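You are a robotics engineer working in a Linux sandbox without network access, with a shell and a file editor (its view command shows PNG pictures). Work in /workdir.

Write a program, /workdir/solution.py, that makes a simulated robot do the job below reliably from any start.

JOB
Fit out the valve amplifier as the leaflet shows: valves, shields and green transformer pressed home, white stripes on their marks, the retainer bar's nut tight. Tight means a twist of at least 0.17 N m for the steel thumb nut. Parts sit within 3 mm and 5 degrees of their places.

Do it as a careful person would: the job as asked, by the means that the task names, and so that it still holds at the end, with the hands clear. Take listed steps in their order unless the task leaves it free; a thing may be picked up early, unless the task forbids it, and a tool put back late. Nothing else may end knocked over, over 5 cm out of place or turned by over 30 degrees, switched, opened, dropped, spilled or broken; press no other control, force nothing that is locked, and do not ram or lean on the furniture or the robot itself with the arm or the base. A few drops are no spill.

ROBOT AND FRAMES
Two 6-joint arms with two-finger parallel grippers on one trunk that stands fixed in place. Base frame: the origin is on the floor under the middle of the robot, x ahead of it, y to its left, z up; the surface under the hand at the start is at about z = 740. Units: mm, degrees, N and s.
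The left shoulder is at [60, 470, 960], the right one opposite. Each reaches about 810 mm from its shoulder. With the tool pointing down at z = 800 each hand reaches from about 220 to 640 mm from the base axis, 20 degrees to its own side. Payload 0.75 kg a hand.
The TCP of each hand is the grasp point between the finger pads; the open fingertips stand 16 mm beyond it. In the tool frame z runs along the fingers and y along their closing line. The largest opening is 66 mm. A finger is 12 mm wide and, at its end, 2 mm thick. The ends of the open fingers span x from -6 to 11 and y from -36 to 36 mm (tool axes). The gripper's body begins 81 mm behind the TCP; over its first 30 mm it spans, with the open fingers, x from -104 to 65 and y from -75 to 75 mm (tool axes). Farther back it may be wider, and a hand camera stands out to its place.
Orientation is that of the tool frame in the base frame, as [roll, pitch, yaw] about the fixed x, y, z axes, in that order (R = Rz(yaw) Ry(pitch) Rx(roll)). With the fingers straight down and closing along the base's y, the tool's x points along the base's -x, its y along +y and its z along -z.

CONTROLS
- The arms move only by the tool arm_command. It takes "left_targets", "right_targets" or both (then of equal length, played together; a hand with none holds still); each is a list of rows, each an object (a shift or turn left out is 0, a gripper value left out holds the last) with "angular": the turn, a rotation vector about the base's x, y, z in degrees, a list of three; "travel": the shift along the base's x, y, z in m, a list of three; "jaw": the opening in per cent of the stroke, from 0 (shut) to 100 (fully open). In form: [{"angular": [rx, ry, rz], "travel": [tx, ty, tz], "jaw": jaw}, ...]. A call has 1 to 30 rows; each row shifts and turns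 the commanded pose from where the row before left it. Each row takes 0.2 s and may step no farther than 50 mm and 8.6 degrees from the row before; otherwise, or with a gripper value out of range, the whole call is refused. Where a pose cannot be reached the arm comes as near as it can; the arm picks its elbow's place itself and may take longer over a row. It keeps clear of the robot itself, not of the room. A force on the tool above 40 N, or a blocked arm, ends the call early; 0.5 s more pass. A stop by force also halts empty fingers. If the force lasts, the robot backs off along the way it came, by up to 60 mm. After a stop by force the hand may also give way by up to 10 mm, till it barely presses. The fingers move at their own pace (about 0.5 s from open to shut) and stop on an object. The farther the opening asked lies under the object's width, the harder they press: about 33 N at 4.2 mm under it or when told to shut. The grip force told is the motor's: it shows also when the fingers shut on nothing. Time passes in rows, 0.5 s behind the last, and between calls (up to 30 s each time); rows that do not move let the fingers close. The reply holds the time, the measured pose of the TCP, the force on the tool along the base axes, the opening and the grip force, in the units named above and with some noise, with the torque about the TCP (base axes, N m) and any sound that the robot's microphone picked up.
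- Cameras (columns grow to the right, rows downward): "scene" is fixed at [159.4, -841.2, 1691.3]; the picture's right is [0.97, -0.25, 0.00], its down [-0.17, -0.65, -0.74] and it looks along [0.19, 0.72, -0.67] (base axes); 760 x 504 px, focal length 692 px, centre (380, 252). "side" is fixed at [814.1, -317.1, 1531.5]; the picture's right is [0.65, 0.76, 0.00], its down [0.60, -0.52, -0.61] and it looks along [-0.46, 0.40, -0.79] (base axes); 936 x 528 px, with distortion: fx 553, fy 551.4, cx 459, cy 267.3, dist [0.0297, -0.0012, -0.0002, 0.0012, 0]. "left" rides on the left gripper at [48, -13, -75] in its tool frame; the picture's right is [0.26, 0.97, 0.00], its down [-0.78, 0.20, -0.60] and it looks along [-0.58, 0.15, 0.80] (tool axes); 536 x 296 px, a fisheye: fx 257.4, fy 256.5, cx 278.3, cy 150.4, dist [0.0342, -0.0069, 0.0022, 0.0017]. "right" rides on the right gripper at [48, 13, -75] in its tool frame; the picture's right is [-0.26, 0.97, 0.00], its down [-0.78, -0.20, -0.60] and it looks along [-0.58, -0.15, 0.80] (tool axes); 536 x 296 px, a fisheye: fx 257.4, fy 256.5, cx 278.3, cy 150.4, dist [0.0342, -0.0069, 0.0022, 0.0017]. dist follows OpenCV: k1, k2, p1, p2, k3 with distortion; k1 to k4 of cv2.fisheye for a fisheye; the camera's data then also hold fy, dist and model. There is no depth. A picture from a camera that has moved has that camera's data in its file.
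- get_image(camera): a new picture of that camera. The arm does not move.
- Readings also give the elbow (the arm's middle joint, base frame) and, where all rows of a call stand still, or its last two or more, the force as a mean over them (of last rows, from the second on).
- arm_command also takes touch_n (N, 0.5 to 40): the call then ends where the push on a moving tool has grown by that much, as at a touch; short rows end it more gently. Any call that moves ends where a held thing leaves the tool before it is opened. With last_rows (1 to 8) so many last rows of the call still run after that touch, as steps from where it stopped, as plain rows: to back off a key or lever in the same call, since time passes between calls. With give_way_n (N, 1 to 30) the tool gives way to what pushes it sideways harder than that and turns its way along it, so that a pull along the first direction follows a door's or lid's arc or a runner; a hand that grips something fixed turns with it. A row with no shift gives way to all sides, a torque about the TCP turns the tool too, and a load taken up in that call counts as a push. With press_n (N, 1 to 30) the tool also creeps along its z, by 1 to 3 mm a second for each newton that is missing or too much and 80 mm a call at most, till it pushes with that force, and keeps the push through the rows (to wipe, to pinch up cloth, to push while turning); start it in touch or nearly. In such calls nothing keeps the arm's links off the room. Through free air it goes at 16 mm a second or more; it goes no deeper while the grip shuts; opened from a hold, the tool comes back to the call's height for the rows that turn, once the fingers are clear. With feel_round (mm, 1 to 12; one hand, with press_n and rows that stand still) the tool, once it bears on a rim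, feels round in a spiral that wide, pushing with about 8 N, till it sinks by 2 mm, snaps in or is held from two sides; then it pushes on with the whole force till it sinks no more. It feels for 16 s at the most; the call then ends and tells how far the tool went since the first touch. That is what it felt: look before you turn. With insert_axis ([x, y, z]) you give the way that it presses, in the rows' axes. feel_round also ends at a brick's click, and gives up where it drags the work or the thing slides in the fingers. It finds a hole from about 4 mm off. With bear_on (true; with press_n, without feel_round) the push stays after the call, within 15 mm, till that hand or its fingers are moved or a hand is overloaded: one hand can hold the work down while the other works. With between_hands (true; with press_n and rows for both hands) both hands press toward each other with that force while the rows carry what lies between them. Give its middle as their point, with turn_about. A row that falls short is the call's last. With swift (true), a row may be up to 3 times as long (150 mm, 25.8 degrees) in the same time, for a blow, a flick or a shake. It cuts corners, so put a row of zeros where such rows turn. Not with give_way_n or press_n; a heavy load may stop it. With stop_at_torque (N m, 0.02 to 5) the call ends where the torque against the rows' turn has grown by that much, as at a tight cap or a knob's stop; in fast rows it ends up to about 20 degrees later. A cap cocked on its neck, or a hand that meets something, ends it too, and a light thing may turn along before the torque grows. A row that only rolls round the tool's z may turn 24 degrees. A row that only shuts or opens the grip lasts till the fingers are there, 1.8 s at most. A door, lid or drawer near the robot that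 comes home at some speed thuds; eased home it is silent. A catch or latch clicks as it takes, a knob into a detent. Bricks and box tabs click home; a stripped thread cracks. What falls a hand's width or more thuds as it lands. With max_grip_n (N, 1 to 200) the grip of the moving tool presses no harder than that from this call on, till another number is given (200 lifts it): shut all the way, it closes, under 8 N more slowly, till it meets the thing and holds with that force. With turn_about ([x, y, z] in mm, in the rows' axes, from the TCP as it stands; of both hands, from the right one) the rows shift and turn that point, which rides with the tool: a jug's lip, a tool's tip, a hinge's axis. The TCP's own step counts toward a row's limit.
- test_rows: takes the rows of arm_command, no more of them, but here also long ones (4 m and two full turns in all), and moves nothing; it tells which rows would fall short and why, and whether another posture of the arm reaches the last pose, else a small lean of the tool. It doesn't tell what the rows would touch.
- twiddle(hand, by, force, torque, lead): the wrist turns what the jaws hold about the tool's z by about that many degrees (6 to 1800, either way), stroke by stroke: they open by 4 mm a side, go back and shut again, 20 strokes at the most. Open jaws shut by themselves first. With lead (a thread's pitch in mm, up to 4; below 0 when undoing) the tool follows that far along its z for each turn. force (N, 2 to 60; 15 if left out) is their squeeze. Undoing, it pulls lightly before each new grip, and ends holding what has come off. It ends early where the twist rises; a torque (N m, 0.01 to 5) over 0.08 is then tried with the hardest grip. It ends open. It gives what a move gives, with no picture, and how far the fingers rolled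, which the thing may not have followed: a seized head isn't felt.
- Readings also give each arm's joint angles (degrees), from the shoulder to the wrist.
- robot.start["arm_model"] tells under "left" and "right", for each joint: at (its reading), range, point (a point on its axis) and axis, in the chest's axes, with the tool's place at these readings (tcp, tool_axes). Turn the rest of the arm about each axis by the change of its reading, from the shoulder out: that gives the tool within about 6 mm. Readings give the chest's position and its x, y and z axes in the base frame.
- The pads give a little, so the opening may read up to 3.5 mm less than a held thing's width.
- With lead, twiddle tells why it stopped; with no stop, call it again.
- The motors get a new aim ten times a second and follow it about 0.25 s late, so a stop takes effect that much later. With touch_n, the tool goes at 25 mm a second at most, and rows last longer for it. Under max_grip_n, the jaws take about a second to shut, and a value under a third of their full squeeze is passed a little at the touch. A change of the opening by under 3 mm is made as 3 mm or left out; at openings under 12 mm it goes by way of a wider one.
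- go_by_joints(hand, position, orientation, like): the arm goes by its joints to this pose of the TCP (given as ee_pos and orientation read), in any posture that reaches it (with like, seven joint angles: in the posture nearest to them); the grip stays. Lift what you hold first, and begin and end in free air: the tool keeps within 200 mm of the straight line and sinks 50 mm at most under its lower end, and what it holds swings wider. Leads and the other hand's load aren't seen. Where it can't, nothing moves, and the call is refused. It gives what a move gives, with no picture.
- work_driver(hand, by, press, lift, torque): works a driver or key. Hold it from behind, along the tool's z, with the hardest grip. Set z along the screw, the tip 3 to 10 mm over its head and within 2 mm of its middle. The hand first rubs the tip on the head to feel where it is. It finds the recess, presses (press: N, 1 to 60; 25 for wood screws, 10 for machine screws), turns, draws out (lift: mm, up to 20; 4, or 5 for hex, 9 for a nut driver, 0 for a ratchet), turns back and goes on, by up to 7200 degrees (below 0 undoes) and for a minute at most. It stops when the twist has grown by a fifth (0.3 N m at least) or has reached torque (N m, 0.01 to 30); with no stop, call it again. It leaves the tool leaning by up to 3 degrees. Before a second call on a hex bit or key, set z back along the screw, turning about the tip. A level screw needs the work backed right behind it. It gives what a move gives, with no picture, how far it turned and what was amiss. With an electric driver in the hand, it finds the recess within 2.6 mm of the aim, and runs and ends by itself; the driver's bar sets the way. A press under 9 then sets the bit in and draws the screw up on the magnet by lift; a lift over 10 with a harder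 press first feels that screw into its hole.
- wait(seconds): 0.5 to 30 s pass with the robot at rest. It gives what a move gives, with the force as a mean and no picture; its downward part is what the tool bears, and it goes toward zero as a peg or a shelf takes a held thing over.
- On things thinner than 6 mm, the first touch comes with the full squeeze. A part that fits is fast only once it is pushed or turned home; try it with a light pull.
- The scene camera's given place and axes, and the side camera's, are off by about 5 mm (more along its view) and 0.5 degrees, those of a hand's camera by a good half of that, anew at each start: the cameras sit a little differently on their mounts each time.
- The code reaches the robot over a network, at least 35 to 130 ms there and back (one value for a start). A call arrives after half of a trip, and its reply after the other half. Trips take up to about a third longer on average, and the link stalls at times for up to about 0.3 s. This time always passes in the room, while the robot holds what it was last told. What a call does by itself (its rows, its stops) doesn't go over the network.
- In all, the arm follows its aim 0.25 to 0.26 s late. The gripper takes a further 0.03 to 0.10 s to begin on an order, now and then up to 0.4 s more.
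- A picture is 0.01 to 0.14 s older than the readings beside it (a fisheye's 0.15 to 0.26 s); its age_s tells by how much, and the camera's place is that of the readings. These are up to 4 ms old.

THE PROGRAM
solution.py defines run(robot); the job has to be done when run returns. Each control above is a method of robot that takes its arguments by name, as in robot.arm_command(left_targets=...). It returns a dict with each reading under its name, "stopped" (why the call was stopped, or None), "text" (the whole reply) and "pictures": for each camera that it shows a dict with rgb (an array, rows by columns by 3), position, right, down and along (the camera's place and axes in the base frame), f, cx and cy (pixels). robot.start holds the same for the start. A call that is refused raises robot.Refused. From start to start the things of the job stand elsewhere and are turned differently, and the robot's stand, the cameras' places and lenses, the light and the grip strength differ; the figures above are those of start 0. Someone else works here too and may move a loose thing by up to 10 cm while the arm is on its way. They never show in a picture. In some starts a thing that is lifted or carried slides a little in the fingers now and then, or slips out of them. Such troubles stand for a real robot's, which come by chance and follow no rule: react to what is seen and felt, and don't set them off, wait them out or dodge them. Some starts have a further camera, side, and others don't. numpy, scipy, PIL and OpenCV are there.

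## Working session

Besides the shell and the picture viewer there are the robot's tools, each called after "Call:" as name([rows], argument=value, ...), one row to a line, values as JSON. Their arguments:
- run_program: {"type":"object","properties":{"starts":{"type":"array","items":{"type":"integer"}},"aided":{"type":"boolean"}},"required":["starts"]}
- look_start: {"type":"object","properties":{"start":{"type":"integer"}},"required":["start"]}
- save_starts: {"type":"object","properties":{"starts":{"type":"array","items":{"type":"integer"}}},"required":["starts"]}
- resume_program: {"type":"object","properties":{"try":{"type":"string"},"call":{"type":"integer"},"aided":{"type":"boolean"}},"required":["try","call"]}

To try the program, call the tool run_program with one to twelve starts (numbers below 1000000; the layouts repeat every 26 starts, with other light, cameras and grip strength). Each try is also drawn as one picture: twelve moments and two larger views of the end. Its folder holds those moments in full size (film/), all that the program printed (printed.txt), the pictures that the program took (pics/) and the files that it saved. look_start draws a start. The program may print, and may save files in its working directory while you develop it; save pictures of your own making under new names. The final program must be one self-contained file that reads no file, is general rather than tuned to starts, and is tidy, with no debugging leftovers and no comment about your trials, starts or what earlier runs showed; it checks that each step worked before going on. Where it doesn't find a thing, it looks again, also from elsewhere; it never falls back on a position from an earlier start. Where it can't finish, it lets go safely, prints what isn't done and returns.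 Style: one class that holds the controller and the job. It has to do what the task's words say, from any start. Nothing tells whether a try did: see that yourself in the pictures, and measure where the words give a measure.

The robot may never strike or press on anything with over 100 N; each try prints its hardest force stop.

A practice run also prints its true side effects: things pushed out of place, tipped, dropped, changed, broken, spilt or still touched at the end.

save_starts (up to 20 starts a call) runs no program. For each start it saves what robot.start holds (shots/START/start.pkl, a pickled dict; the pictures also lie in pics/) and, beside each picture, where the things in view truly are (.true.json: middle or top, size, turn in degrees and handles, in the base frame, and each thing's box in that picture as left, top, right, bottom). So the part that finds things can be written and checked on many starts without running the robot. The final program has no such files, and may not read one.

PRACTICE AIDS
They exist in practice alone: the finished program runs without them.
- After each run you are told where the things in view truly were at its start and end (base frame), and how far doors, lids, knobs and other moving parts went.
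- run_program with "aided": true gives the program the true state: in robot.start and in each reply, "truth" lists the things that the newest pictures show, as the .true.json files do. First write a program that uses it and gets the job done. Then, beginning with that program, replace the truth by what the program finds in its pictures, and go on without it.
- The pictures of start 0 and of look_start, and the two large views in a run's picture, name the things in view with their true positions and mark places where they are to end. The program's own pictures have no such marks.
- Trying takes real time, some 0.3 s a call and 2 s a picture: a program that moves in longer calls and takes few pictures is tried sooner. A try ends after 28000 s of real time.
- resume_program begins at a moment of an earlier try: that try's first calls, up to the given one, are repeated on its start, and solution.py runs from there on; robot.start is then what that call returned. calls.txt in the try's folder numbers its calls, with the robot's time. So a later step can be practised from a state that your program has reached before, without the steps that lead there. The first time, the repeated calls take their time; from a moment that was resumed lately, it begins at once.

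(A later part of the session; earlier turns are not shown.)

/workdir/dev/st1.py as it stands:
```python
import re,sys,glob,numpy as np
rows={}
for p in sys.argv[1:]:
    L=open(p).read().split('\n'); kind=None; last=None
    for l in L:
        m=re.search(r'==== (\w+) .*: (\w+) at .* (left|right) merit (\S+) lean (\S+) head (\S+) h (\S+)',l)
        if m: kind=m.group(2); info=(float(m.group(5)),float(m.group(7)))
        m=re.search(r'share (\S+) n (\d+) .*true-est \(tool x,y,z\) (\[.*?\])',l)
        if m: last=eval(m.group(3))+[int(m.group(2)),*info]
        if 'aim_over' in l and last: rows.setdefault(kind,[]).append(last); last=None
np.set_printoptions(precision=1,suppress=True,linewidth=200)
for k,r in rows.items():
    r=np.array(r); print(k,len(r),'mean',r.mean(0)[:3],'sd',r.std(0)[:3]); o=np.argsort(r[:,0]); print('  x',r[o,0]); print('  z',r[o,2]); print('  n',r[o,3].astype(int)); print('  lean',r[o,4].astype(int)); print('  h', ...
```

```bash
cd /workdir/dev; cat build.py e18.py harness.py tr5.py; cat ed.py
```

```text
import glob,sys,os
root=os.path.dirname(os.path.abspath(__file__))+'/..'
def core(): return ''.join(open(f).read() for f in sorted(glob.glob(root+'/src/[0-8]*.py')))
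if __name__=='__main__':
    tail=open(root+'/dev/harness.py').read()+''.join(open(f).read() for f in sys.argv[1:]) if len(sys.argv)>1 else open(root+'/src/99_run.py').read()
    open(root+'/solution.py','w').write(core().rstrip()+'\n\n\n'+tail)
    compile(open(root+'/solution.py').read(),'solution.py','exec')
def checkpoint(robot):
    import glob, re
    t = robot.start['t']; best = None
    for p in sorted(glob.glob(f'/workdir/runs/*_start{here()}/printed.txt'), reverse=True):
        for name, call, tt in re.findall(r'dump (\S+) call (\d+) t (\S+)', open(p).read()):
            if abs(float(tt) - t) < .051: return load(robot, os.path.dirname(p) + f'/{name}.pkl')
def run(robot):
    watch(); t0 = time.time()
    if robot.start['t'] > 1:
        F, d = checkpoint(robot); upgrade(F)
        if not F.parts: F.take_stock(d['views'])
        if not F.failures: F.failures = dict.fromkeys(d['steps'], 0)
        F.failures = dict.fromkeys(F.failures, 0)
        del d
    else:
        F = Fitter(Spy(robot)); Log.quiet = True; views = F.survey(); dump(F, 'survey', views=views); Log.quiet = False; Log.views = []
        F.take_stock(views); del views
    try:
        F.work()
    except Exception:
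        traceback.print_exc()
    dump(F, f'm{Log.k}', views=Log.views)
    F.withdraw()
    print('END', {k: v for k, v in F.failures.items() if v}, 'left', [s for s in F.failures if not F.filled(*s)], 'real %.0f cpu %.0f' % (time.time() - t0, time.process_time()))
import pickle, time, traceback, os
np.set_printoptions(precision=2, suppress=True, linewidth=170)
class Spy:
    def __init__(s, robot, first=0):
        s.r = robot; s.start = robot.start; s.Refused = robot.Refused; s.n = first; s.log = []; s.trace = None; s.truth = robot.start.get('truth')
    def __getattr__(s, name):
        def call(**kw):
            o = getattr(s.r, name)(**kw); s.n += 1
            if 'heard' in o.get('text', ''): print('   HEARD', s.n, [l for l in o['text'].split('\n') if 'heard' in l])
            if o.get('stopped') and 'torque' not in o['stopped']: print('   STOPPED', s.n, o['stopped'][:90])
            if s.trace and name == 'arm_command': s.trace(o)
            if o.get('truth'): s.truth = o['truth']
            s.log.append((s.n, name, kw, {k: v for k, v in o.items() if k != 'pictures'}))
            return o
        return call
def slim(F, views):
    for v in views:
        v.layers = {}
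def dump(F, name, **extra):
    d = {k: v for k, v in F.__dict__.items() if k != 'robot'}
    class P(pickle.Pickler):
        def reducer_override(self, o):
            if type(o) is Record and hasattr(o, 'layers'):
                st = dict(o.__dict__); st['layers'] = {}; st['rgb'] = np.clip(o.rgb, 0, 255).astype(np.uint8)
                return Record, (), st
            return NotImplemented
    P(open(name + '.pkl', 'wb')).dump(dict(state=d, call=F.robot.n, log=F.robot.log, **extra)); F.robot.log = []
    print('dump', name, 'call', F.robot.n, 't', F.reply['t'])
def load(robot, path):
    d = pickle.load(open(path, 'rb')); F = Fitter.__new__(Fitter); F.__dict__.update(d['state']); F.robot = Spy(robot, d['call'])
    F.outlines = {}
    if not hasattr(F, 'field'): F.field = np.full(FIELD_SIZE, 99.0, np.float32)
    for a in F.arms.values():
        if not hasattr(a, 'aim'): a.aim = a.joints + a.lead; a.slid = np.zeros(6)
    for v in list(d.get('views', [])) + [s.view for s in F.sightings]:
        if v.rgb is not None: v.rgb = np.clip(np.rint(v.rgb), 0, 255).astype(np.uint8)
    return F, d
def truth_things(s):
    import glob, json
    th = {}
    for f in glob.glob(f'/workdir/shots/{s%26}/pics/*.true.json'):
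        for t in json.load(open(f))['things']: th[(t['name'], tuple(t['centre']))] = t
    return list(th.values())
def from_truth(F, s):
    th = truth_things(s); a = [t for t in th if t['name'] == 'valve amplifier'][0]
    off = F.on_amp(0, 1, DECK)[:2] - a['centre'][:2]; F.parts = []; F.fixtures = []; F.body = F.body_cloud(); F.back = 680.
    for t in th:
        k = {'large valve': 'large', 'small valve': 'small', 'green transformer': 'green', 'valve shield': 'shield', 'steel thumb nut': 'nut', 'retainer bar': 'bar'}.get(t['name'])
        c = np.array(t['centre'], float) + [*off, 0]; z = t['size']
        if k and k != 'bar': F.parts.append(Record(kind=k, c=c, t=t, solid=np.array([*c[:2], 0, 0, 0, z[0] / 2 if t['tilt'] < 45 else 30, t['foot_top_z'][1]])))
        elif k: F.parts.append(Record(kind=k, c=c, t=t, solid=np.array([*c[:2], t['yaw'], z[0] / 2, z[1] / 2, 0, t['foot_top_z'][1]])))
        elif t['name'] != 'valve amplifier': F.fixtures.append(np.array([*c[:2], t['yaw'], z[0] / 2, z[1] / 2, 0, t['foot_top_z'][1]]))
def recal(F):
    old = F.sightings; F.sightings = []
    for g in old: F.add_sighting(F.sight_amp(g.view, F.amp, (4, 2), (4, 2, 1.5)))
    F.calibrate(); F.calibrate()
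def near(F, x, y): return min(F.parts, key=lambda p: np.hypot(p.c[0] - x, p.c[1] - y))
def closeup(F, arm, target, turn, lean, dist, off=22):
    target = np.array(target, float); axes = attitude(bearing(target - arm.shoulder) + turn, lean)
    for d in np.arange(dist, 300, 8.):
        place = target - axes @ (d * np.array([-np.sin(np.radians(off)), 0, np.cos(np.radians(off))]) + (48, 0, -75))
        if F.inverse(arm, place, axes)[1] < 580 and F.clearance(arm, place, axes, arm.gap, F.solids(arm.holds), arm.holds and arm.holds.cloud) > 12:
            return F.joints_for(arm, place, axes)
def show(F, arm, tag=''):
    p, A = F.tool_pose(arm); r = F.reply; s = arm.side
    extra = [l for l in r['text'].split('\n') if not any(k in l for k in ('_ee_pos', '_orientation', '_force', '_torque', '_gripper', 'joint angles', '_elbow', 'chest', 'mean force', 'joints allow', 'stopped in')) and not l.startswith('t:')]
    print(f'{tag:10s} #{F.robot.n} t{r["t"]:.1f} pad', p + A @ PAD, 'lean %.1f roll %.1f head %.1f' % (np.degrees(np.arccos(-A[2, 2])), np.degrees(A[2, 1]), bearing(A[:, 1]) - 90), 'F', np.array(r[s + '_force']), 'tq %.1f %.1f Tz %.2f Tt %.2f' % (*tq_of(F, arm)[1:3], r[s + '_torque'][2], r[s + '_torque'] @ A[:, 2]), 'gap', arm.gap, r[s + '_gripper_force'], r['stopped'] or '', ' | '.join(extra))
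def at(point, axes): return np.array(point, float) - axes @ PAD, axes
def lead_for(F, arm, force, point, joints=None):
    joints = arm.joints if joints is None else joints
    _, _, pts, dirs = F.forward(arm, joints + F.offsets(arm, joints))
    tq = np.sum(dirs * np.cross(point - pts, force), axis=1) / 1000
    return tq / STIFFNESS + np.clip(tq / STIFFNESS * 3, -FRICTION, FRICTION)
def tru(F, name):
    F.robot.get_image(camera='side')
    c = min((F.tool_pose(a)[0] for a in F.arms.values()), key=lambda p: p[2])
    for t in sorted([t for t in F.robot.truth if name in t['name']], key=lambda t: np.linalg.norm(t['centre'] - c))[:1]: print('   truth', t['name'], t['centre'], t['yaw'], t['tilt'], t['foot_top_z'])
def cloud_for(arm, F, c, r, z0, z1):
    p, A = F.tool_pose(arm); pts = np.vstack([F.circle((c[0], c[1], z), r, 8)[0] for z in np.linspace(z0, z1, 5)]); return (pts - p) @ A
def slopes_of(F, arm, point):
    _, _, pts, dirs = F.forward(arm, arm.joints + F.offsets(arm, arm.joints))
    return np.radians(np.cross(dirs, point - pts).T)
def fine_change(F, arm, point, shift):
    S = slopes_of(F, arm, point) * (1, 1, 0, 1, 1, 0)
    return np.linalg.solve(S.T @ S + np.diag([0.05, 0.05, 1, 0.2, 0.05, 1]), S.T @ shift)
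def bear(F, arm, point, base, force):
    tq = np.degrees(slopes_of(F, arm, point)).T @ (-UP * force) / 1000
    return base + tq / STIFFNESS + FRICTION * (0, 1, 0, 0, 0, 0)
def true_of(F, name, c):
    F.robot.get_image(camera='side')
    return sorted([t for t in F.robot.truth if name in t['name']], key=lambda t: np.linalg.norm(np.array(t['centre'][:2]) - c[:2]))[0]
def xpick(F, arm, p, heading, lean, h, gap, views, r):
    c = p.c[:2]; A = attitude(heading, lean); foot, top = p.t['foot_top_z']
    F.travel(arm, F.joints_for(arm, *at([*c, top + 30], A))); F.set_jaw(arm, gap)
    F.move(arm, *at([*c, foot + h], A)); F.settle(arm, PAD, np.array([*c, foot + h])); show(F, arm, 'at'); views.append(F.look(arm))
    F.set_jaw(arm, 0); show(F, arm, 'shut'); views.append(F.look(arm))
    p.cloud = cloud_for(arm, F, c, r, foot, top); arm.holds = p; h = F.spot(arm)[2] - foot
    F.move(arm, *at([*c, foot + h + 60], A)); show(F, arm, 'up'); views.append(F.look(arm))
    return h
def xseek(F, arm, s, G, drop=2.5, calls=8, force=2.5, grow=1.2, r0=1.0):
    base = arm.joints + fine_change(F, arm, s, G - F.spot(arm) - 2.5 * UP)
    F.send(arm, [bear(F, arm, s, base, 1.5)], rest=2); out = [F.spot(arm) - G]; k = 0
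    while F.spot(arm)[2] > G[2] - drop and k < calls:
        aims = []
        for u in np.arange(4 * k, 4 * k + 4) + 1:
            ch = fine_change(F, arm, s, (r0 + u / 12 * grow) * compass(np.array(u * 30.)))
            aims.append(bear(F, arm, s, base, force) + ch + np.sign(ch) * FRICTION * (1, 0, 0, 1, 1, 0) * .7)
        F.send(arm, aims); k += 1; out.append(F.spot(arm) - G)
    print('   seek', *[o.round(1) for o in out])
def xpress(F, arm, s, name, forces=(4, 8, 12, 15, 18, 21, 24, 27, 30)):
    base = arm.joints.copy()
    for f in forces:
        F.send(arm, [bear(F, arm, s, base, f)], rest=2); show(F, arm, f'f{f}')
        if 'heard' in F.reply['text'] or F.reply['stopped']: break
    tru(F, name)
    F.send(arm, [arm.joints], rest=2); show(F, arm, 'relax')
def parts_from_truth(F):
    for p in F.parts:
        t = p.t; p.frame = spin(2, t['yaw']); p.foot = np.array([*p.c[:2], t['foot_top_z'][0]]); p.solid = F.solid_of(p.kind, p.foot, p.frame); p.home = None
def xmove(F, p, foot, frame, views, skip=()):
    so = F.solids(p); src = F.grip_tables(p.kind, p.foot, p.frame, so)
    so2 = F.solids(p, *skip); so2 = so2[(np.hypot(*(so2[:, :2] - foot[:2]).T) > 2) | (so2[:, 6] < 803) | (p.kind == 'bar')]
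    dst = F.grip_tables(p.kind, foot, frame, so2); m = F.best_move(src, dst); arm = m.arm; sh = SHAPES[p.kind]
    i, j = m.source.merit[m.index].argmax(), m.target.merit[m.index].argmax()
    P, A = m.source.places[m.index][i], m.source.axes[m.index][i]; P2, A2 = m.target.places[m.index][j], m.target.axes[m.index][j]
    print(p.kind, arm.side, 'merit %.1f' % m.merit, sh.grips[m.index[0]], LEANS[m.index[1]], bearing(A[:, 1]) - 90, bearing(A2[:, 1]) - 90)
    pad = np.array([PAD[0], 0, sh.depth])
    F.travel(arm, F.joints_for(arm, *F.raised(arm, F.joints_for(arm, P, A), P[2] + sh.height - sh.grips[m.index[0]][1] + 30))); F.set_jaw(arm, 2 * sh.radius + 16); views.append(F.look(arm))
    F.move(arm, P + 6 * UP, A); F.settle(arm, pad, P + A @ pad); show(F, arm, 'at'); views.append(F.look(arm))
    F.set_jaw(arm, 0); show(F, arm, 'shut'); views.append(F.look(arm))
    P, A1 = F.tool_pose(arm); p.cloud = (p.foot + F.cloud_of(p.kind) @ p.frame.T - P) @ A1; arm.holds = p
    p.infoot = (p.foot - P) @ A1; p.infoot[1] = 0
    F.move(arm, *F.raised(arm, arm.joints, P[2] + 50)); views.append(F.look(arm))
    return arm, A2
def xhover(F, arm, p, goal, A, views, name, up=25):
    F.travel(arm, F.joints_for(arm, goal + up * UP - A @ p.infoot, A), rest=2); views.append(F.look(arm))
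    F.move(arm, goal + 4 * UP - A @ p.infoot, A); F.settle(arm, p.infoot, goal + 3 * UP, 0.4); show(F, arm, 'near'); views.append(F.look(arm)); tru(F, name)
    return F.spot(arm) - 3 * UP
def xdone(F, arm, p, foot, frame, views, name):
    F.set_jaw(arm, 2 * SHAPES[p.kind].radius + 12); arm.holds = None; p.foot, p.frame = foot, frame; p.solid = F.solid_of(p.kind, foot, frame); views.append(F.look(arm))
    F.move(arm, *F.raised(arm, arm.joints, p.solid[6] + 40)); tru(F, name); views.append(F.look(arm))
def orbit(F, arm, centre, angle, step=5., rise=0., start=None):
    joints = arm.joints if start is None else start; P, A = F.tool_pose(arm, joints); path = []
    n = int(abs(angle) / step) + 1
    for u in np.arange(1, n + 1) / n:
        R = spin(2, angle * u); joints = F.joints_for(arm, centre + R @ (P - centre) + UP * rise * u, R @ A, joints); path.append(joints)
    return path
def xset(F, arm, p, foot, A, views, name):
    G = xhover(F, arm, p, foot, A, views, name)
    for k in range(4):
        pass; show(F, arm, 'down')
        if F.spot(arm)[2] < G[2] + .7: break
    tru(F, name); F.send(arm, [arm.joints]); xdone(F, arm, p, foot, np.eye(3), views, name)
def xinsert(F, arm, p, q, A, views, name, press=True):
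    s = F.on_amp(*q, RIM + 1); G = xhover(F, arm, p, s, A, views, name)
    xseek(F, arm, s, G); show(F, arm, 'sought'); tru(F, name); views.append(F.look(arm))
    if press: xpress(F, arm, s, name)

def tracer(F, arm):
    def t(o):
        keep = (arm.joints, F.reply); F.take_readings(o); show(F, arm, '  .'); arm.joints, F.reply = keep
    F.robot.trace = t

def tq_of(F, arm):
    P, A, pts, dirs = F.forward(arm, arm.joints); r = F.reply
    return -np.sum(dirs * (np.array(r[arm.side + '_torque']) + np.cross(P - 200 * A[:, 2] - pts, r[arm.side + '_force']) / 1000), 1)


def fmt(x, n=1): return np.array2string(np.round(np.asarray(x, float), n), separator=',').replace(' ', '')
class Log:
    depth = 0; views = []; quiet = False; nut = False; k = 0; cap = 6; fit = Record(share=0., change=np.zeros(6))
def watch():
    def hook(name, after, before=None):
        f = getattr(Fitter, name)
        def g(self, *a, **k):
            n = getattr(self.robot, 'n', 0); st = before(self, *a, **k) if before else None
            try: r = f(self, *a, **k)
            except Trouble as e: print(f'  {name} raised: {e}'); raise
            m = after(self, r, st, *a, **k)
            if m and not Log.quiet: print(f'  #{self.robot.n} {name}({self.robot.n - n}) {m}')
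            return r
        setattr(Fitter, name, g)
    def look(F, r, st, arm): Log.views.append(r); r.tag = len(Log.views) - 1; r.held = None
    hook('look', look)
    def nm(F, r, st, kind, spot):
        if r.merit < -90: return f'==== {kind} {spot}: {r.part.kind} at {fmt(r.part.foot, 0)} NO MOVE'
        ax = r.part.frame.T @ r.axes
        return f'==== {kind} {spot}: {r.part.kind} at {fmt(r.part.foot, 0)} {r.arm.side} merit {r.merit:.1f} lean {np.degrees(np.arctan2(np.cross(ax[:, 1], UP) @ ax[:, 2], -ax[2, 2])):.0f} head {bearing(r.axes[:, 1]) - 90:.0f} h {((r.place + r.axes @ PAD - r.part.foot) @ r.part.frame)[2]:.0f} aside {r.aside and fmt(r.aside[0], 0)} t {F.reply["t"]:.0f}'
    hook('next_move', nm)
    def cf(F, r, st, part, views, steps):
        views[-1].held = (part.kind, part.foot, part.frame)
        return f'v{views[-1].tag} score {part.score:.2f} moved {fmt(part.foot - st)} z {part.foot[2]:.1f} tilt {fmt(np.degrees(part.frame[:2, 2]))}'
    hook('confirm', cf, lambda F, part, views, steps: part.foot)
    def fit(F, r, st, *a, **k): Log.fit0 = getattr(Log, 'fit', r); Log.fit = r
    hook('fit', fit)
    def ins(F, r, st, arm, carried=True):
        p = arm.holds; r.held = (p.kind, p.foot, p.frame)
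        return f'v{r.tag} share {Log.fit0.share:.2f}/{Log.fit.share:.2f} change {fmt((Log.fit0 if carried else Log.fit).change[:5])} gap {arm.gap}' + (f' SLIP {fmt(p.gripped[0] - st[0])}' if p.gripped is not st else '')
    hook('inspect', ins, lambda F, arm, *a: arm.holds.gripped)
    hook('read_stripe', lambda F, r, st, part, *a: part.kind in STRIPES and f'doubt {part.doubt:.1f} dir {bearing(part.frame[:, 0]):.1f} true {tdir(F, part)}')
    def sa(F, r, st, *a, **k): Log.sight = r
    hook('sight_amp', sa)
    def sg(F, r, st, views):
        r = views[-1].amp = views[-1].arm.amp
        return f'fit {Log.fit.share:.2f} share {Log.sight.share:.2f} n {Log.sight.count} off {fmt(r[0] - F.amp[0])} {fmt(untwist(r[1] @ F.amp[1].T))}' + err(F, views[-1].arm, r)
    def err(F, arm, amp):
        p = arm.holds; T = F.robot.truth
        if not T or not p: return ''
        a = [t for t in T if t['name'] == 'valve amplifier']; foot, frame = F.held_pose(arm); c = foot + frame[:, 2] * SHAPES[p.kind].height / 2
        q = sorted([t for t in T if NAMES[p.kind].split()[0] in t['name']], key=lambda t: np.linalg.norm(t['centre'] - c))
        if not a or not q: return ''
        a, q = a[0], q[0]; tr = spin(2, -a['yaw']) @ (np.array(q['centre']) - [*a['centre'][:2], DECK]) + (0, 1, 0); es = (c - amp[0]) @ amp[1]
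        return f' | true-est (tool x,y,z) {fmt((amp[1] @ (tr - es)) @ spin(2, bearing(F.tool_pose(arm)[1][:, 1]) - 90))} tilt {q["tilt"]} est {fmt(np.degrees((amp[1].T @ frame)[:2, 2]))}'
    hook('sight_again', sg)
    def se(F, r, st, arm, point, goal, within=1.2, height=1.8):
        m = F.spot(arm, point) - goal
        if np.hypot(*m[:2]) > within or abs(m[2]) > height: return 'MISS ' + fmt(m)
    hook('settle', se)
    hook('touch_down', lambda F, r, st, arm, point, goal, *a: fmt(F.spot(arm, point) - goal))
    hook('regrip', lambda F, r, st, arm, foot, frame, angle: f'{angle:.0f} gap {arm.gap}')
    hook('aim_over', lambda F, r, st, arm, point, goal: fmt(F.spot(arm, point) - goal))
    hook('seek', lambda F, r, st, arm, point, goal, *a: f'{r} {fmt(F.spot(arm, point) - goal)}')
    hook('lower', lambda F, r, st, arm, point, goal, *a: not r and f'{r} {fmt(F.spot(arm, point) - goal)}')
    hook('press', lambda F, r, st, arm, goal: f'{bool(arm.holds.home)} {fmt(F.spot(arm, arm.holds.inside[0]) - goal)} turn {F.turn_of(arm, arm.holds, F.home_pose(arm.holds.kind, arm.holds.seat, arm.amp)[1]):.1f} from {st:.1f}', lambda F, arm, goal: F.turn_of(arm, arm.holds, F.home_pose(arm.holds.kind, arm.holds.seat, arm.amp)[1]))
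    def sw(F, r, st, arm, foot, frame, angle, **k):
        m = f'{angle:.1f} turn {F.turn_of(arm, arm.holds, frame):.1f} off {fmt(F.spot(arm, arm.holds.inside[0]) - foot)} Tz {F.reply[arm.side + "_torque"][2]:.2f}'
        if arm.holds.kind == 'nut' and F.robot.truth and Log.nut:
            F.robot.get_image(camera='side'); m += ' ' + ' '.join(f"{t['name'][:9]} {fmt(t['centre'], 0)} {t['yaw']}" for t in F.robot.truth if t['name'][:5] in ('steel', 'retai') or 'valve ampl' in t['name']) + ' large ' + str([t['centre'][2] for t in F.robot.truth if 'large' in t['name']])
        return m
    hook('swivel', sw)
    def pre(F, kind, spot):
        if sum(F.failures.values()) > Log.cap: raise RuntimeError('cap')
        dump(F, f'm{Log.k}', views=Log.views); Log.views = []; Log.k += 1
    def state(F, r, st, kind, spot):
        return 'state ' + ' '.join(f"{t['name'][:2] + t['name'].split()[-1][:2]}:{t['centre'][2]:.0f}" + (f"/{t['yaw']:.0f}" if t['name'][:2] in ('la', 'gr', 're') or 'ampl' in t['name'] else '') + (f"~{t['tilt']}" if t['tilt'] else '') for t in F.robot.truth or [] if t['centre'][2] > 815 and t['name'][:5] in ('large', 'small', 'green', 'valve', 'retai', 'steel'))
    hook('advance', state, pre)
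    hook('look_again', lambda F, r, st: ' '.join(f'{p.kind}{fmt(p.foot, 0)}{p.score:.2f}' for p in F.loose()))
    hook('take_stock', lambda F, r, st, views: ' '.join(f'{p.kind}{fmt(p.foot, 0)}{p.score:.2f}' for p in F.loose()))
    def sm(F, r, st, part):
        Log.views[-1].held = (part.kind, Log.fit.foot, Log.fit.frame); a = [t['yaw'] for t in F.robot.truth or [] if 'ampl' in t['name']]; q = tdir(F, part)
        return f'{r:.1f} fit {Log.fit.share:.2f} true {wrap(q[0] + 90 - a[0]) if a and q else None}'
    hook('stripe_miss', sm)
    hook('lookout', lambda F, r, st, part: f'{part.kind} {r.arm.side} score {r.score:.2f}')
    sus = Fitter.suspect
    Fitter.suspect = staticmethod(lambda parts: (print('   SUSPECTS', [(p.kind, p.seat) for p in parts]), sus(parts)))
    hook('stroke', lambda F, r, st, arm, foot, frame, angle: r and f'STOP {F.reply["stopped"]} turned {wrap(F.turn_of(arm, arm.holds, frame) - st):.0f} ' + sw(F, r, st, arm, foot, frame, angle), lambda F, arm, foot, frame, angle: F.turn_of(arm, arm.holds, frame))
def tdir(F, p):
    q = sorted([t for t in F.robot.truth or [] if NAMES[p.kind].split()[0] in t['name']], key=lambda t: np.linalg.norm(t['centre'] - p.foot - 30 * UP))
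    return q and (wrap(q[0]['yaw'] - 90), q[0]['tilt'])
def upgrade(F):
    for k, v in dict(lost=[], rounds=0, failures={}).items(): F.__dict__.setdefault(k, v)
    F.pops = []
    for p in F.parts:
        if not hasattr(p, 'doubt'): p.doubt = 5. if p.stripe_known else np.inf
        p.doubt = min(p.doubt, GUESS)
        for k, v in dict(seat=p.home, others=None, turned=0., tried=[], merit=0., sense=0.3).items(): p.__dict__.setdefault(k, v)
    for a in F.arms.values():
        a.__dict__.setdefault('amp', F.amp)
        if not hasattr(a, 'view'): a.view = [s.view for s in F.sightings if s.view.arm is a][-1]
def here():
    return int(os.getcwd().split('start')[-1].split('_')[0])
from lib import *
import re
run=sys.argv[1]; a,b=int(sys.argv[2]),int(sys.argv[3])
D=[(n,int(c)) for n,c in re.findall(r'dump (\S+) call (\d+)',open(f'/workdir/runs/{run}/printed.txt').read())]
name=next(n for n,c in D if c>=b); F,d=get(f'/workdir/runs/{run}/{name}.pkl'); print(name)
V=[v for v in d['views']]; ins=None; amp=None
imgs=[e for e in d['log'] if e[1]=='get_image']
for (n,_,kw,r),v in zip(imgs,V):
    if n<=a and getattr(v,'held',None): ins=((v.held[1]-v.tool[0])@v.tool[1], v.tool[1].T@v.held[2]); tag=v.tag
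    if n<=a and getattr(v,'amp',None): amp=v.amp
print('view',tag); f=lambda v,n=1:' '.join(f'%6.{n}f'%x for x in v)
for n,name,kw,r in d['log']:
    if n>b or n<a: continue
    if name=='get_image':
        T=r.get('truth') or []; print(n,'image',[(t['name'][:7],t['centre'],t['tilt']) for t in T if t['centre'][2]>815 and 'ampl' not in t['name']]); continue
    side='left' if 'left_targets' in kw else 'right'; arm=F.arms[side]
    F.take_readings(r); P,A=F.tool_pose(arm); rows=kw.get(arm.side+'_targets',[]); foot=P+A@ins[0]
    q=min([s for v in SOCKETS.values() for s in v]+[POST],key=lambda s:np.linalg.norm(F.on_amp(*s,DECK,amp)[:2]-foot[:2])); R=spin(2,bearing(A[:,1])-90)
    rel=(foot-F.on_amp(*q,RIM,amp))@R; up=(A@ins[1])[:,2]-amp[1][:,2]
    print(n,side[0],'%2d'%len(rows),'cmd',f(sum(np.array(x['travel'])*1000 for x in rows)@R),'| foot',f(rel),'tilt',f(np.degrees(up@R)[:2]),'| Fz %5.1f'%r[side+'_force'][2],'| tq/k',f(tq_of(F,arm)/STIFFNESS,2),'gap',arm.gap,*[l for l in r['text'].split('\n') if 'heard' in l], (r['stopped'] or '')[:30])
def sub(path, old, new):
    path='/workdir/'+path; s=open(path).read(); assert s.count(old)==1, (path, s.count(old), old); open(path,'w').write(s.replace(old,new,1))
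def fn(path, name, new):
    """replace a whole method"""
    import re
    path='/workdir/'+path; s=open(path).read()
    m=re.search(r'^(    @staticmethod\n)?    def '+name+r'\(.*?(?=^    def |^    @static|^    # ---|\Z)', s, re.S|re.M); assert m, name
    tail='\n' if m.end()<len(s) and new.strip() else ''
    open(path,'w').write(s[:m.start()]+(new.strip('\n')+'\n' if new.strip() else '')+tail+s[m.end():])
```

```bash
cd /workdir; for s in 43 45; do echo "--- $s"; awk '/==== shield/{p=1} /==== (bar|small|large|green)/{p=0} p' runs/048_start$s/printed.txt | grep -v "^dump\|regrip\|swivel\|confirm\|advance" | cut -c1-190; done
```

```text
--- 43
  #377 next_move(0) ==== shield (26.0, -41.0): shield at [314.,158.,739.] left merit 8.9 lean 15 head -23 h 45 aside None t 637
  #389 inspect(1) v2 share 0.88/0.88 change [0.,-0.1,-0.3,-0.,-0.] gap 27.5
  #391 inspect(1) v3 share 0.90/0.90 change [-0.,0.2,-0.5,-0.,-0.] gap 27.5
  #391 sight_again(0) fit 0.90 share 0.81 n 95 off [-0.,0.4,-0.1] [-0.,-0.4,0.3] | true-est (tool x,y,z) [-1.5,-0.5,-0.1] tilt 1 est [-0.3,-0.1]
  #393 inspect(1) v4 share 0.95/0.97 change [0.,-0.1,-0.2,-0.,-0.] gap 27.5
  #393 sight_again(0) fit 0.97 share 0.78 n 189 off [-0.1,0.3,0.2] [-0.1,-0.1,0.3] | true-est (tool x,y,z) [-0.8,-0.6,0.5] tilt 1 est [0.3,0.2]
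  #399 aim_over(4) [2.1,-1.5,10.1]
  #402 touch_down(3) [-2.5,-0.1,-2.2]
  #407 settle(3) MISS [-0.7,0.4,-2.8]
  #410 touch_down(3) [-1.6,0.3,-2.9]
  #410 touch_down(0) [-1.6,0.3,-0.9]
   HEARD 413 ['heard: snap']
  #413 press(3) True [0.3,0.3,-1.8] turn 179.6 from 179.7
  #416 next_move(0) ==== shield (-26.0, -41.0): shield at [298.,24.,739.] left merit 9.1 lean 5 head -111 h 32 aside None t 694
  #428 inspect(1) v2 share 0.93/0.93 change [0.3,-1.1,0.5,-0.1,0.] gap 27.7
  #431 inspect(1) v3 share 0.91/0.87 change [0.5,0.2,0.7,0.1,-0.] gap 27.7
  #431 sight_again(0) fit 0.87 share 0.88 n 30 off [0.3,1.,-1.1] [0.5,-0.4,-0.6] | true-est (tool x,y,z) [0.4,0.3,-1.] tilt 1 est [-0.4,-0.1]
  #433 inspect(1) v4 share 0.91/0.91 change [0.3,-0.2,0.5,-0.2,0.] gap 27.7
  #433 sight_again(0) fit 0.91 share 0.80 n 53 off [0.2,1.,-1.3] [0.7,-0.4,-0.7] | true-est (tool x,y,z) [0.7,-0.1,-1.6] tilt 1 est [0.1,-0.7]
  #437 aim_over(3) [1.5,-0.6,7.9]
  #439 touch_down(2) [-2.1,-0.1,-2.7]
  #445 touch_down(2) [0.3,-0.2,9.8]
   HEARD 448 ['heard: pop']
   SUSPECTS [('small', (-26.0, -41.0))]
   HEARD 449 ['heard: snap']
  #450 seek(5) False [0.,-0.3,0.8]
shield: the shield does not go over its socket
  #452 inspect(1) v5 share 0.46/0.63 change [0.1,-0.,1.2,0.7,0.1] gap 27.7
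  #454 inspect(1) v0 share 0.46/0.70 change [-0.,0.,0.9,0.5,0.1] gap 27.7
  #454 sight_again(0) fit 0.70 share 0.83 n 29 off [0.1,0.6,-1.] [0.4,-0.3,-0.4] | true-est (tool x,y,z) [-0.1,-0.5,-0.8] tilt 3 est [-0.4,-0.6]
  #456 inspect(1) v1 share 0.44/0.63 change [0.1,-0.,1.4,0.5,0.] gap 27.7
  #456 sight_again(0) fit 0.63 share 0.80 n 52 off [0.2,1.1,-2.1] [0.9,-0.7,-0.7] | true-est (tool x,y,z) [-0.2,-0.7,-2.2] tilt 2 est [0.,-0.5]
  #461 aim_over(4) [0.3,-0.6,5.2]
  #463 touch_down(2) [-1.8,-0.1,0.1]
  #468 settle(2) MISS [-0.9,0.2,-1.1]
  #471 touch_down(3) [-0.6,-0.1,-0.6]
  #473 touch_down(2) [-0.4,-0.4,1.2]
   HEARD 476 ['heard: snap']
  #476 press(3) True [-0.9,-0.3,-2.1] turn -45.1 from -45.0
  #479 next_move(0) ==== shield (-78.0, -41.0): shield at [287.,91.,739.] left merit 9.3 lean 15 head -114 h 32 aside None t 786
  #492 settle(2) MISS [-1.,1.2,-1.7]
  #495 inspect(1) v2 share 0.35/0.98 change [0.3,-0.7,1.3,-0.,-0.1] gap 27.7 SLIP [-0.9,-0.7,-2.3]
  #498 inspect(1) v3 share 0.91/0.91 change [-0.1,0.6,-0.4,-0.1,0.1] gap 27.3
  #498 sight_again(0) fit 0.91 share 0.65 n 13 off [0.1,0.3,0.2] [0.2,0.3,-0.1] | true-est (tool x,y,z) [0.6,0.4,0.3] tilt 1 est [0.5,-0.3]
  #500 inspect(1) v4 share 0.95/0.95 change [-0.,0.7,-0.5,-0.1,0.] gap 27.3
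  #500 sight_again(0) fit 0.95 share 0.93 n 28 off [0.3,1.2,-1.5] [0.5,0.1,-0.4] | true-est (tool x,y,z) [1.,-0.2,-1.] tilt 1 est [0.1,-0.2]
  #502 aim_over(1) [0.5,-0.9,6.9]
  #504 touch_down(2) [-2.,-0.6,-0.3]
  #511 touch_down(3) [0.5,-0.2,9.6]
   HEARD 514 ['heard: pop']
   SUSPECTS [('small', (-78.0, -41.0))]
   HEARD 515 ['heard: snap']
  #516 seek(5) True [-0.7,-0.9,-1.4]
  #519 touch_down(3) [-0.7,-0.5,-0.]
   HEARD 522 ['heard: snap']
  #522 press(3) True [-0.3,-0.1,-1.6] turn -74.7 from -75.2
--- 45
  #393 next_move(0) ==== shield (26.0, -41.0): shield at [302.,43.,739.] right merit 8.9 lean 15 head 63 h 45 aside None t 648
  #401 settle(1) MISS [0.6,1.4,1.6]
  #406 inspect(1) v2 share 0.91/0.91 change [-0.1,-0.6,-0.1,-0.1,0.1] gap 27.8
  #408 inspect(1) v3 share 0.83/0.83 change [-0.1,-0.7,0.2,-0.5,0.1] gap 27.8
  #408 sight_again(0) fit 0.83 share 0.69 n 182 off [-0.,-0.4,0.1] [0.2,-0.4,0.] | true-est (tool x,y,z) [-0.4,0.9,0.2] tilt 1 est [-0.2,0.2]
  #410 inspect(1) v4 share 0.93/0.93 change [-0.,-0.6,-0.3,-0.1,0.] gap 27.8
  #410 sight_again(0) fit 0.93 share 0.73 n 353 off [0.2,-0.4,-0.3] [0.3,-0.5,0.2] | true-est (tool x,y,z) [-0.9,-0.2,-0.3] tilt 1 est [0.2,0.5]
  #414 aim_over(3) [0.6,0.2,5.4]
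  #416 touch_down(2) [-1.5,-1.4,-1.7]
  #421 touch_down(2) [0.6,0.6,-0.7]
  #422 touch_down(1) [0.7,0.9,-0.6]
   HEARD 425 ['heard: snap']
  #425 press(3) True [0.5,-0.3,-2.] turn 97.9 from 97.7
  #428 next_move(0) ==== shield (-78.0, -41.0): shield at [297.,101.,738.] left merit 9.4 lean 15 head -96 h 32 aside None t 699
  #443 inspect(1) v2 share 0.82/0.82 change [0.,-0.1,0.5,0.5,0.] gap 27.3
  #445 inspect(1) v3 share 0.95/0.95 change [-0.,-0.1,0.6,0.5,0.1] gap 27.3
  #445 sight_again(0) fit 0.95 share 0.65 n 60 off [0.7,0.5,-0.1] [-0.2,-0.4,0.2] | true-est (tool x,y,z) [0.,0.,-1.2] tilt 1 est [0.2,0.7]
  #447 inspect(1) v4 share 0.91/0.91 change [-0.1,-0.1,0.4,0.5,0.1] gap 27.3
  #447 sight_again(0) fit 0.91 share 0.68 n 103 off [0.4,1.1,0.6] [0.2,-0.3,0.2] | true-est (tool x,y,z) [-0.2,-0.3,0.1] tilt 1 est [-0.5,-0.5]
  #453 aim_over(5) [0.8,-0.5,4.]
  #455 touch_down(2) [-2.2,1.1,-1.7]
  #459 settle(1) MISS [0.1,0.6,-0.3]
  #461 touch_down(2) [0.1,0.9,-0.]
  #462 touch_down(1) [0.6,0.2,-0.9]
   HEARD 465 ['heard: snap']
  #465 press(3) True [0.2,0.5,-1.3] turn 90.3 from 90.0
  #468 next_move(0) ==== shield (-26.0, -41.0): shield at [277.,-40.,737.] left merit 9.4 lean 15 head -142 h 32 aside None t 760
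  #481 inspect(1) v2 share 0.93/0.93 change [0.1,-0.5,-0.1,-0.5,-0.] gap 27.6
  #483 inspect(1) v3 share 0.77/0.77 change [0.1,0.1,0.,-0.6,0.] gap 27.6
  #483 sight_again(0) fit 0.77 share 0.74 n 99 off [-0.4,0.8,1.6] [0.3,0.3,-0.1] | true-est (tool x,y,z) [0.6,-0.,2.3] tilt 0 est [-0.1,0.2]
  #485 inspect(1) v4 share 0.88/0.88 change [-0.,-0.2,-0.2,-0.9,0.1] gap 27.6
  #485 sight_again(0) fit 0.88 share 0.71 n 183 off [0.1,0.6,0.9] [0.3,0.1,-0.] | true-est (tool x,y,z) [1.,0.6,0.3] tilt 0 est [0.1,0.5]
  #488 settle(2) MISS [-1.1,1.4,-2.1]
  #493 aim_over(5) [1.9,-1.1,13.]
  #497 touch_down(4) [-2.4,1.6,-2.5]
  #502 settle(2) MISS [-0.3,-0.4,-2.7]
  #504 touch_down(2) [0.6,-1.,8.2]
   HEARD 507 ['heard: pop']
   SUSPECTS [('small', (-26.0, -41.0))]
  #508 seek(4) True [-0.1,-1.1,-2.3]
  #511 touch_down(3) [0.1,-0.9,-1.2]
shield: a small valve popped out under its shield
  #513 inspect(1) v5 share 0.75/0.75 change [-0.2,-0.4,0.6,-0.5,0.2] gap 27.3
  #515 inspect(1) v0 share 0.81/0.81 change [-0.1,-0.5,0.6,-0.3,0.2] gap 27.3
  #519 touch_down(3) [0.2,-0.7,12.9]
  #541 next_move(0) ==== shield (-26.0, -41.0): shield at [277.,-13.,741.] left merit 9.4 lean 15 head -135 h 32 aside None t 863
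  #554 inspect(1) v2 share 0.89/0.89 change [-0.1,-0.4,0.3,0.,0.1] gap 27.3
  #556 inspect(1) v3 share 0.95/0.95 change [-0.2,0.2,-0.,-0.1,0.1] gap 27.3
  #556 sight_again(0) fit 0.95 share 0.73 n 106 off [-0.3,0.6,1.8] [0.2,0.4,-0.2] | true-est (tool x,y,z) [-1.,-0.3,3.2] tilt 0 est [0.1,-0.1]
  #558 inspect(1) v4 share 0.93/0.93 change [-0.3,-0.,-0.5,-0.2,0.2] gap 27.3
  #558 sight_again(0) fit 0.93 share 0.66 n 184 off [0.2,0.5,0.8] [0.1,0.2,-0.1] | true-est (tool x,y,z) [-0.9,0.2,1.9] tilt 1 est [-0.5,-0.2]
  #563 aim_over(3) [0.5,-0.4,5.3]
  #565 touch_down(2) [-2.1,1.,-3.3]
  #569 settle(1) MISS [-0.2,-0.6,1.]
  #573 touch_down(4) [-0.2,0.4,-1.7]
  #573 touch_down(0) [-0.2,0.4,0.3]
   HEARD 577 ['heard: snap']
  #577 press(4) True [0.,0.7,-2.7] turn -173.5 from -173.1
```

```bash
cd /workdir; python3 dev/st1.py runs/04[78]_start*/printed.txt | cut -c1-200 | tail -70
```

```text
small 48 mean [ 0.2 -0.   0.6] sd [2.6 0.8 4.4]
  x [-3.6 -3.3 -2.5 -2.4 -2.1 -1.8 -1.6 -1.6 -1.6 -1.6 -1.3 -1.2 -1.2 -1.2 -1.1 -1.  -0.9 -0.9 -0.8 -0.7 -0.7 -0.7 -0.6 -0.6 -0.6 -0.5 -0.5 -0.3 -0.3 -0.2 -0.2 -0.1  0.2  0.4  0.7  0.8  0.8  0.9  1.1
  1.4  1.5  2.2  3.   4.4  5.3  6.8  8.1  8.5]
  z [ 0.6  0.8 -0.5 -1.   1.4 -0.2  0.   0.2  1.2 -0.4  0.5 -0.6 -0.2 -0.2 -0.5  0.8  1.   0.8  0.3 -0.9  7.  -1.8 -0.4  1.6 16.7 22.2 -0.2 -1.3 -0.8  0.  -0.5 -2.2 -1.3 -2.  -0.7 -2.1 -1.9 -1.2  5.6
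 -0.7 -1.5  3.7  1.9 -4.4 -4.1 -2.7 -1.7 -0.4]
  n [ 95 108 388 163 115  96 114 196 125 127 215  67 147 138  86 272 255 167 199 167 175  65  77 138 166 170 146 141 201 211 310 183 119 173 201 293 254 224 111 128 367 167 185 134 133 382 270 367]
  lean [ 15  40  40  40  35  15  25  20  15  10  20  10  15  45  15  15  25  15  15  20  20  40  30  15  40  40  15  10  45  60  15  25  15  30  40  15  50  40  35  10  20 -55 -55  15  15  40  40  20]
  h [43 43 35 43 43 27 43 43 43 27 43 43 35 43 27 43 35 43 43 43 27 35 43 43 43 43 43 35 43 37 43 35 27 43 43 43 43 43 43 27 43 30 30 27 27 43 43 43]
large 34 mean [ 0.2  0.2 -1. ] sd [1.  0.8 0.8]
  x [-1.8 -1.7 -1.4 -1.3 -1.2 -0.9 -0.9 -0.6 -0.6 -0.6 -0.4 -0.1 -0.1 -0.1  0.1  0.1  0.2  0.2  0.3  0.4  0.6  0.6  0.6  0.7  0.8  0.9  1.1  1.3  1.3  1.3  1.3  1.5  1.9  2.6]
  z [ 0.2 -0.5 -0.1 -1.6 -1.6  0.4 -0.6  0.5 -1.4 -0.6 -0.1 -1.  -0.6 -0.5 -2.3 -0.5  0.5 -1.1 -0.5 -1.6 -0.7 -0.5 -0.8 -1.7 -0.9 -2.  -0.7 -2.5 -1.1 -2.3 -1.3 -1.  -1.7 -2.7]
  n [178 199  97 237 131 141  58 142  66  70  51 121  63 113 104 112 112 202  72 272 269  70 122 170 203 122  89 126 228  94 147  94 244 154]
  lean [30 20 20 45 35 15 50 15 15 40 45 20 40 50 20 65 15 40 40 40 40 50 15 35 40 20 20 20 30 20 40 15 20 30]
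  h [74 59 59 44 59 59 44 59 59 74 44 59 74 44 74 59 59 44 74 44 44 59 74 44 44 59 59 59 59 59 59 59 74 59]
green 13 mean [-0.1 -0.4  0.3] sd [1.3 0.7 1.2]
  x [-2.1 -2.1 -1.3 -1.  -0.8 -0.7 -0.1  0.5  0.5  0.7  1.1  1.8  1.8]
  z [ 0.7  1.3  1.6  0.8  1.1  2.9  0.8  0.1 -0.1 -1.3 -0.5 -1.6 -1.3]
  n [119 191 232 239 138 163 207 160 168 298 191 217 225]
  lean [40 20 10 30 15 -5 15 30 15 45 15 50 50]
  h [54 42 54 54 42 54 42 54 42 42 42 54 54]
shield 32 mean [-0.  -0.   0.3] sd [1.2 0.6 1.1]
  x [-4.1 -1.4 -1.1 -1.1 -1.  -0.9 -0.9 -0.8 -0.5 -0.5 -0.4 -0.2 -0.2 -0.1 -0.1 -0.1  0.   0.2  0.2  0.3  0.3  0.4  0.4  0.7  0.8  0.8  1.   1.   1.1  1.3  1.4  3.4]
  z [ 1.3 -1.  -0.2  0.2  2.   1.9 -0.3  0.5 -1.5  0.3  0.7 -2.2  0.1  1.   0.2  1.8  2.2  0.9  0.6  0.4  1.1  0.3  1.4 -1.6  0.5  0.6  0.3 -1.  -2.3  0.9  0.5 -1.2]
  n [ 54  73 107 172 156 184 353 189  71  73  95  52 103  80  56 179  63 123 117  96  74 155 201  53 128 112 183  28 200 165 106  20]
  lean [40 15 15 20 15 15 15 15 15 15 15  5 15 15 40 15 15 15 15 15 35 15 15  5 15 15 15 15 25 15 15 35]
  h [58 32 32 58 32 32 45 45 32 32 32 32 32 32 58 45 32 32 32 32 32 45 45 32 32 32 32 32 58 45 32 58]
bar 9 mean [-1.5  0.2  0.9] sd [0.8 0.6 0.4]
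  x [-2.6 -2.4 -2.3 -1.7 -1.5 -1.2 -1.2 -0.9 -0.1]
  z [1.9 0.6 1.  0.5 1.2 1.1 0.4 0.7 0.9]
  n [185 179 182 164 202 169 182 155 308]
  lean [20 20 15 25 30 30 20 20 15]
  h [11 11 11 10 10 10 11 11 11]
nut 8 mean [ 0.2  0.2 -0.7] sd [1.6 1.1 0.8]
  x [-2.4 -2.2  0.3  0.4  0.4  0.9  1.6  2.3]
  z [-0.1  0.4 -0.3 -2.  -0.6 -1.4 -0.3 -1.4]
  n [ 24 263 219  23 227   3  11  10]
  lean [20 25 10 25 15 20 30 20]
  h [17 16 17 16 17 17 16 17]
```

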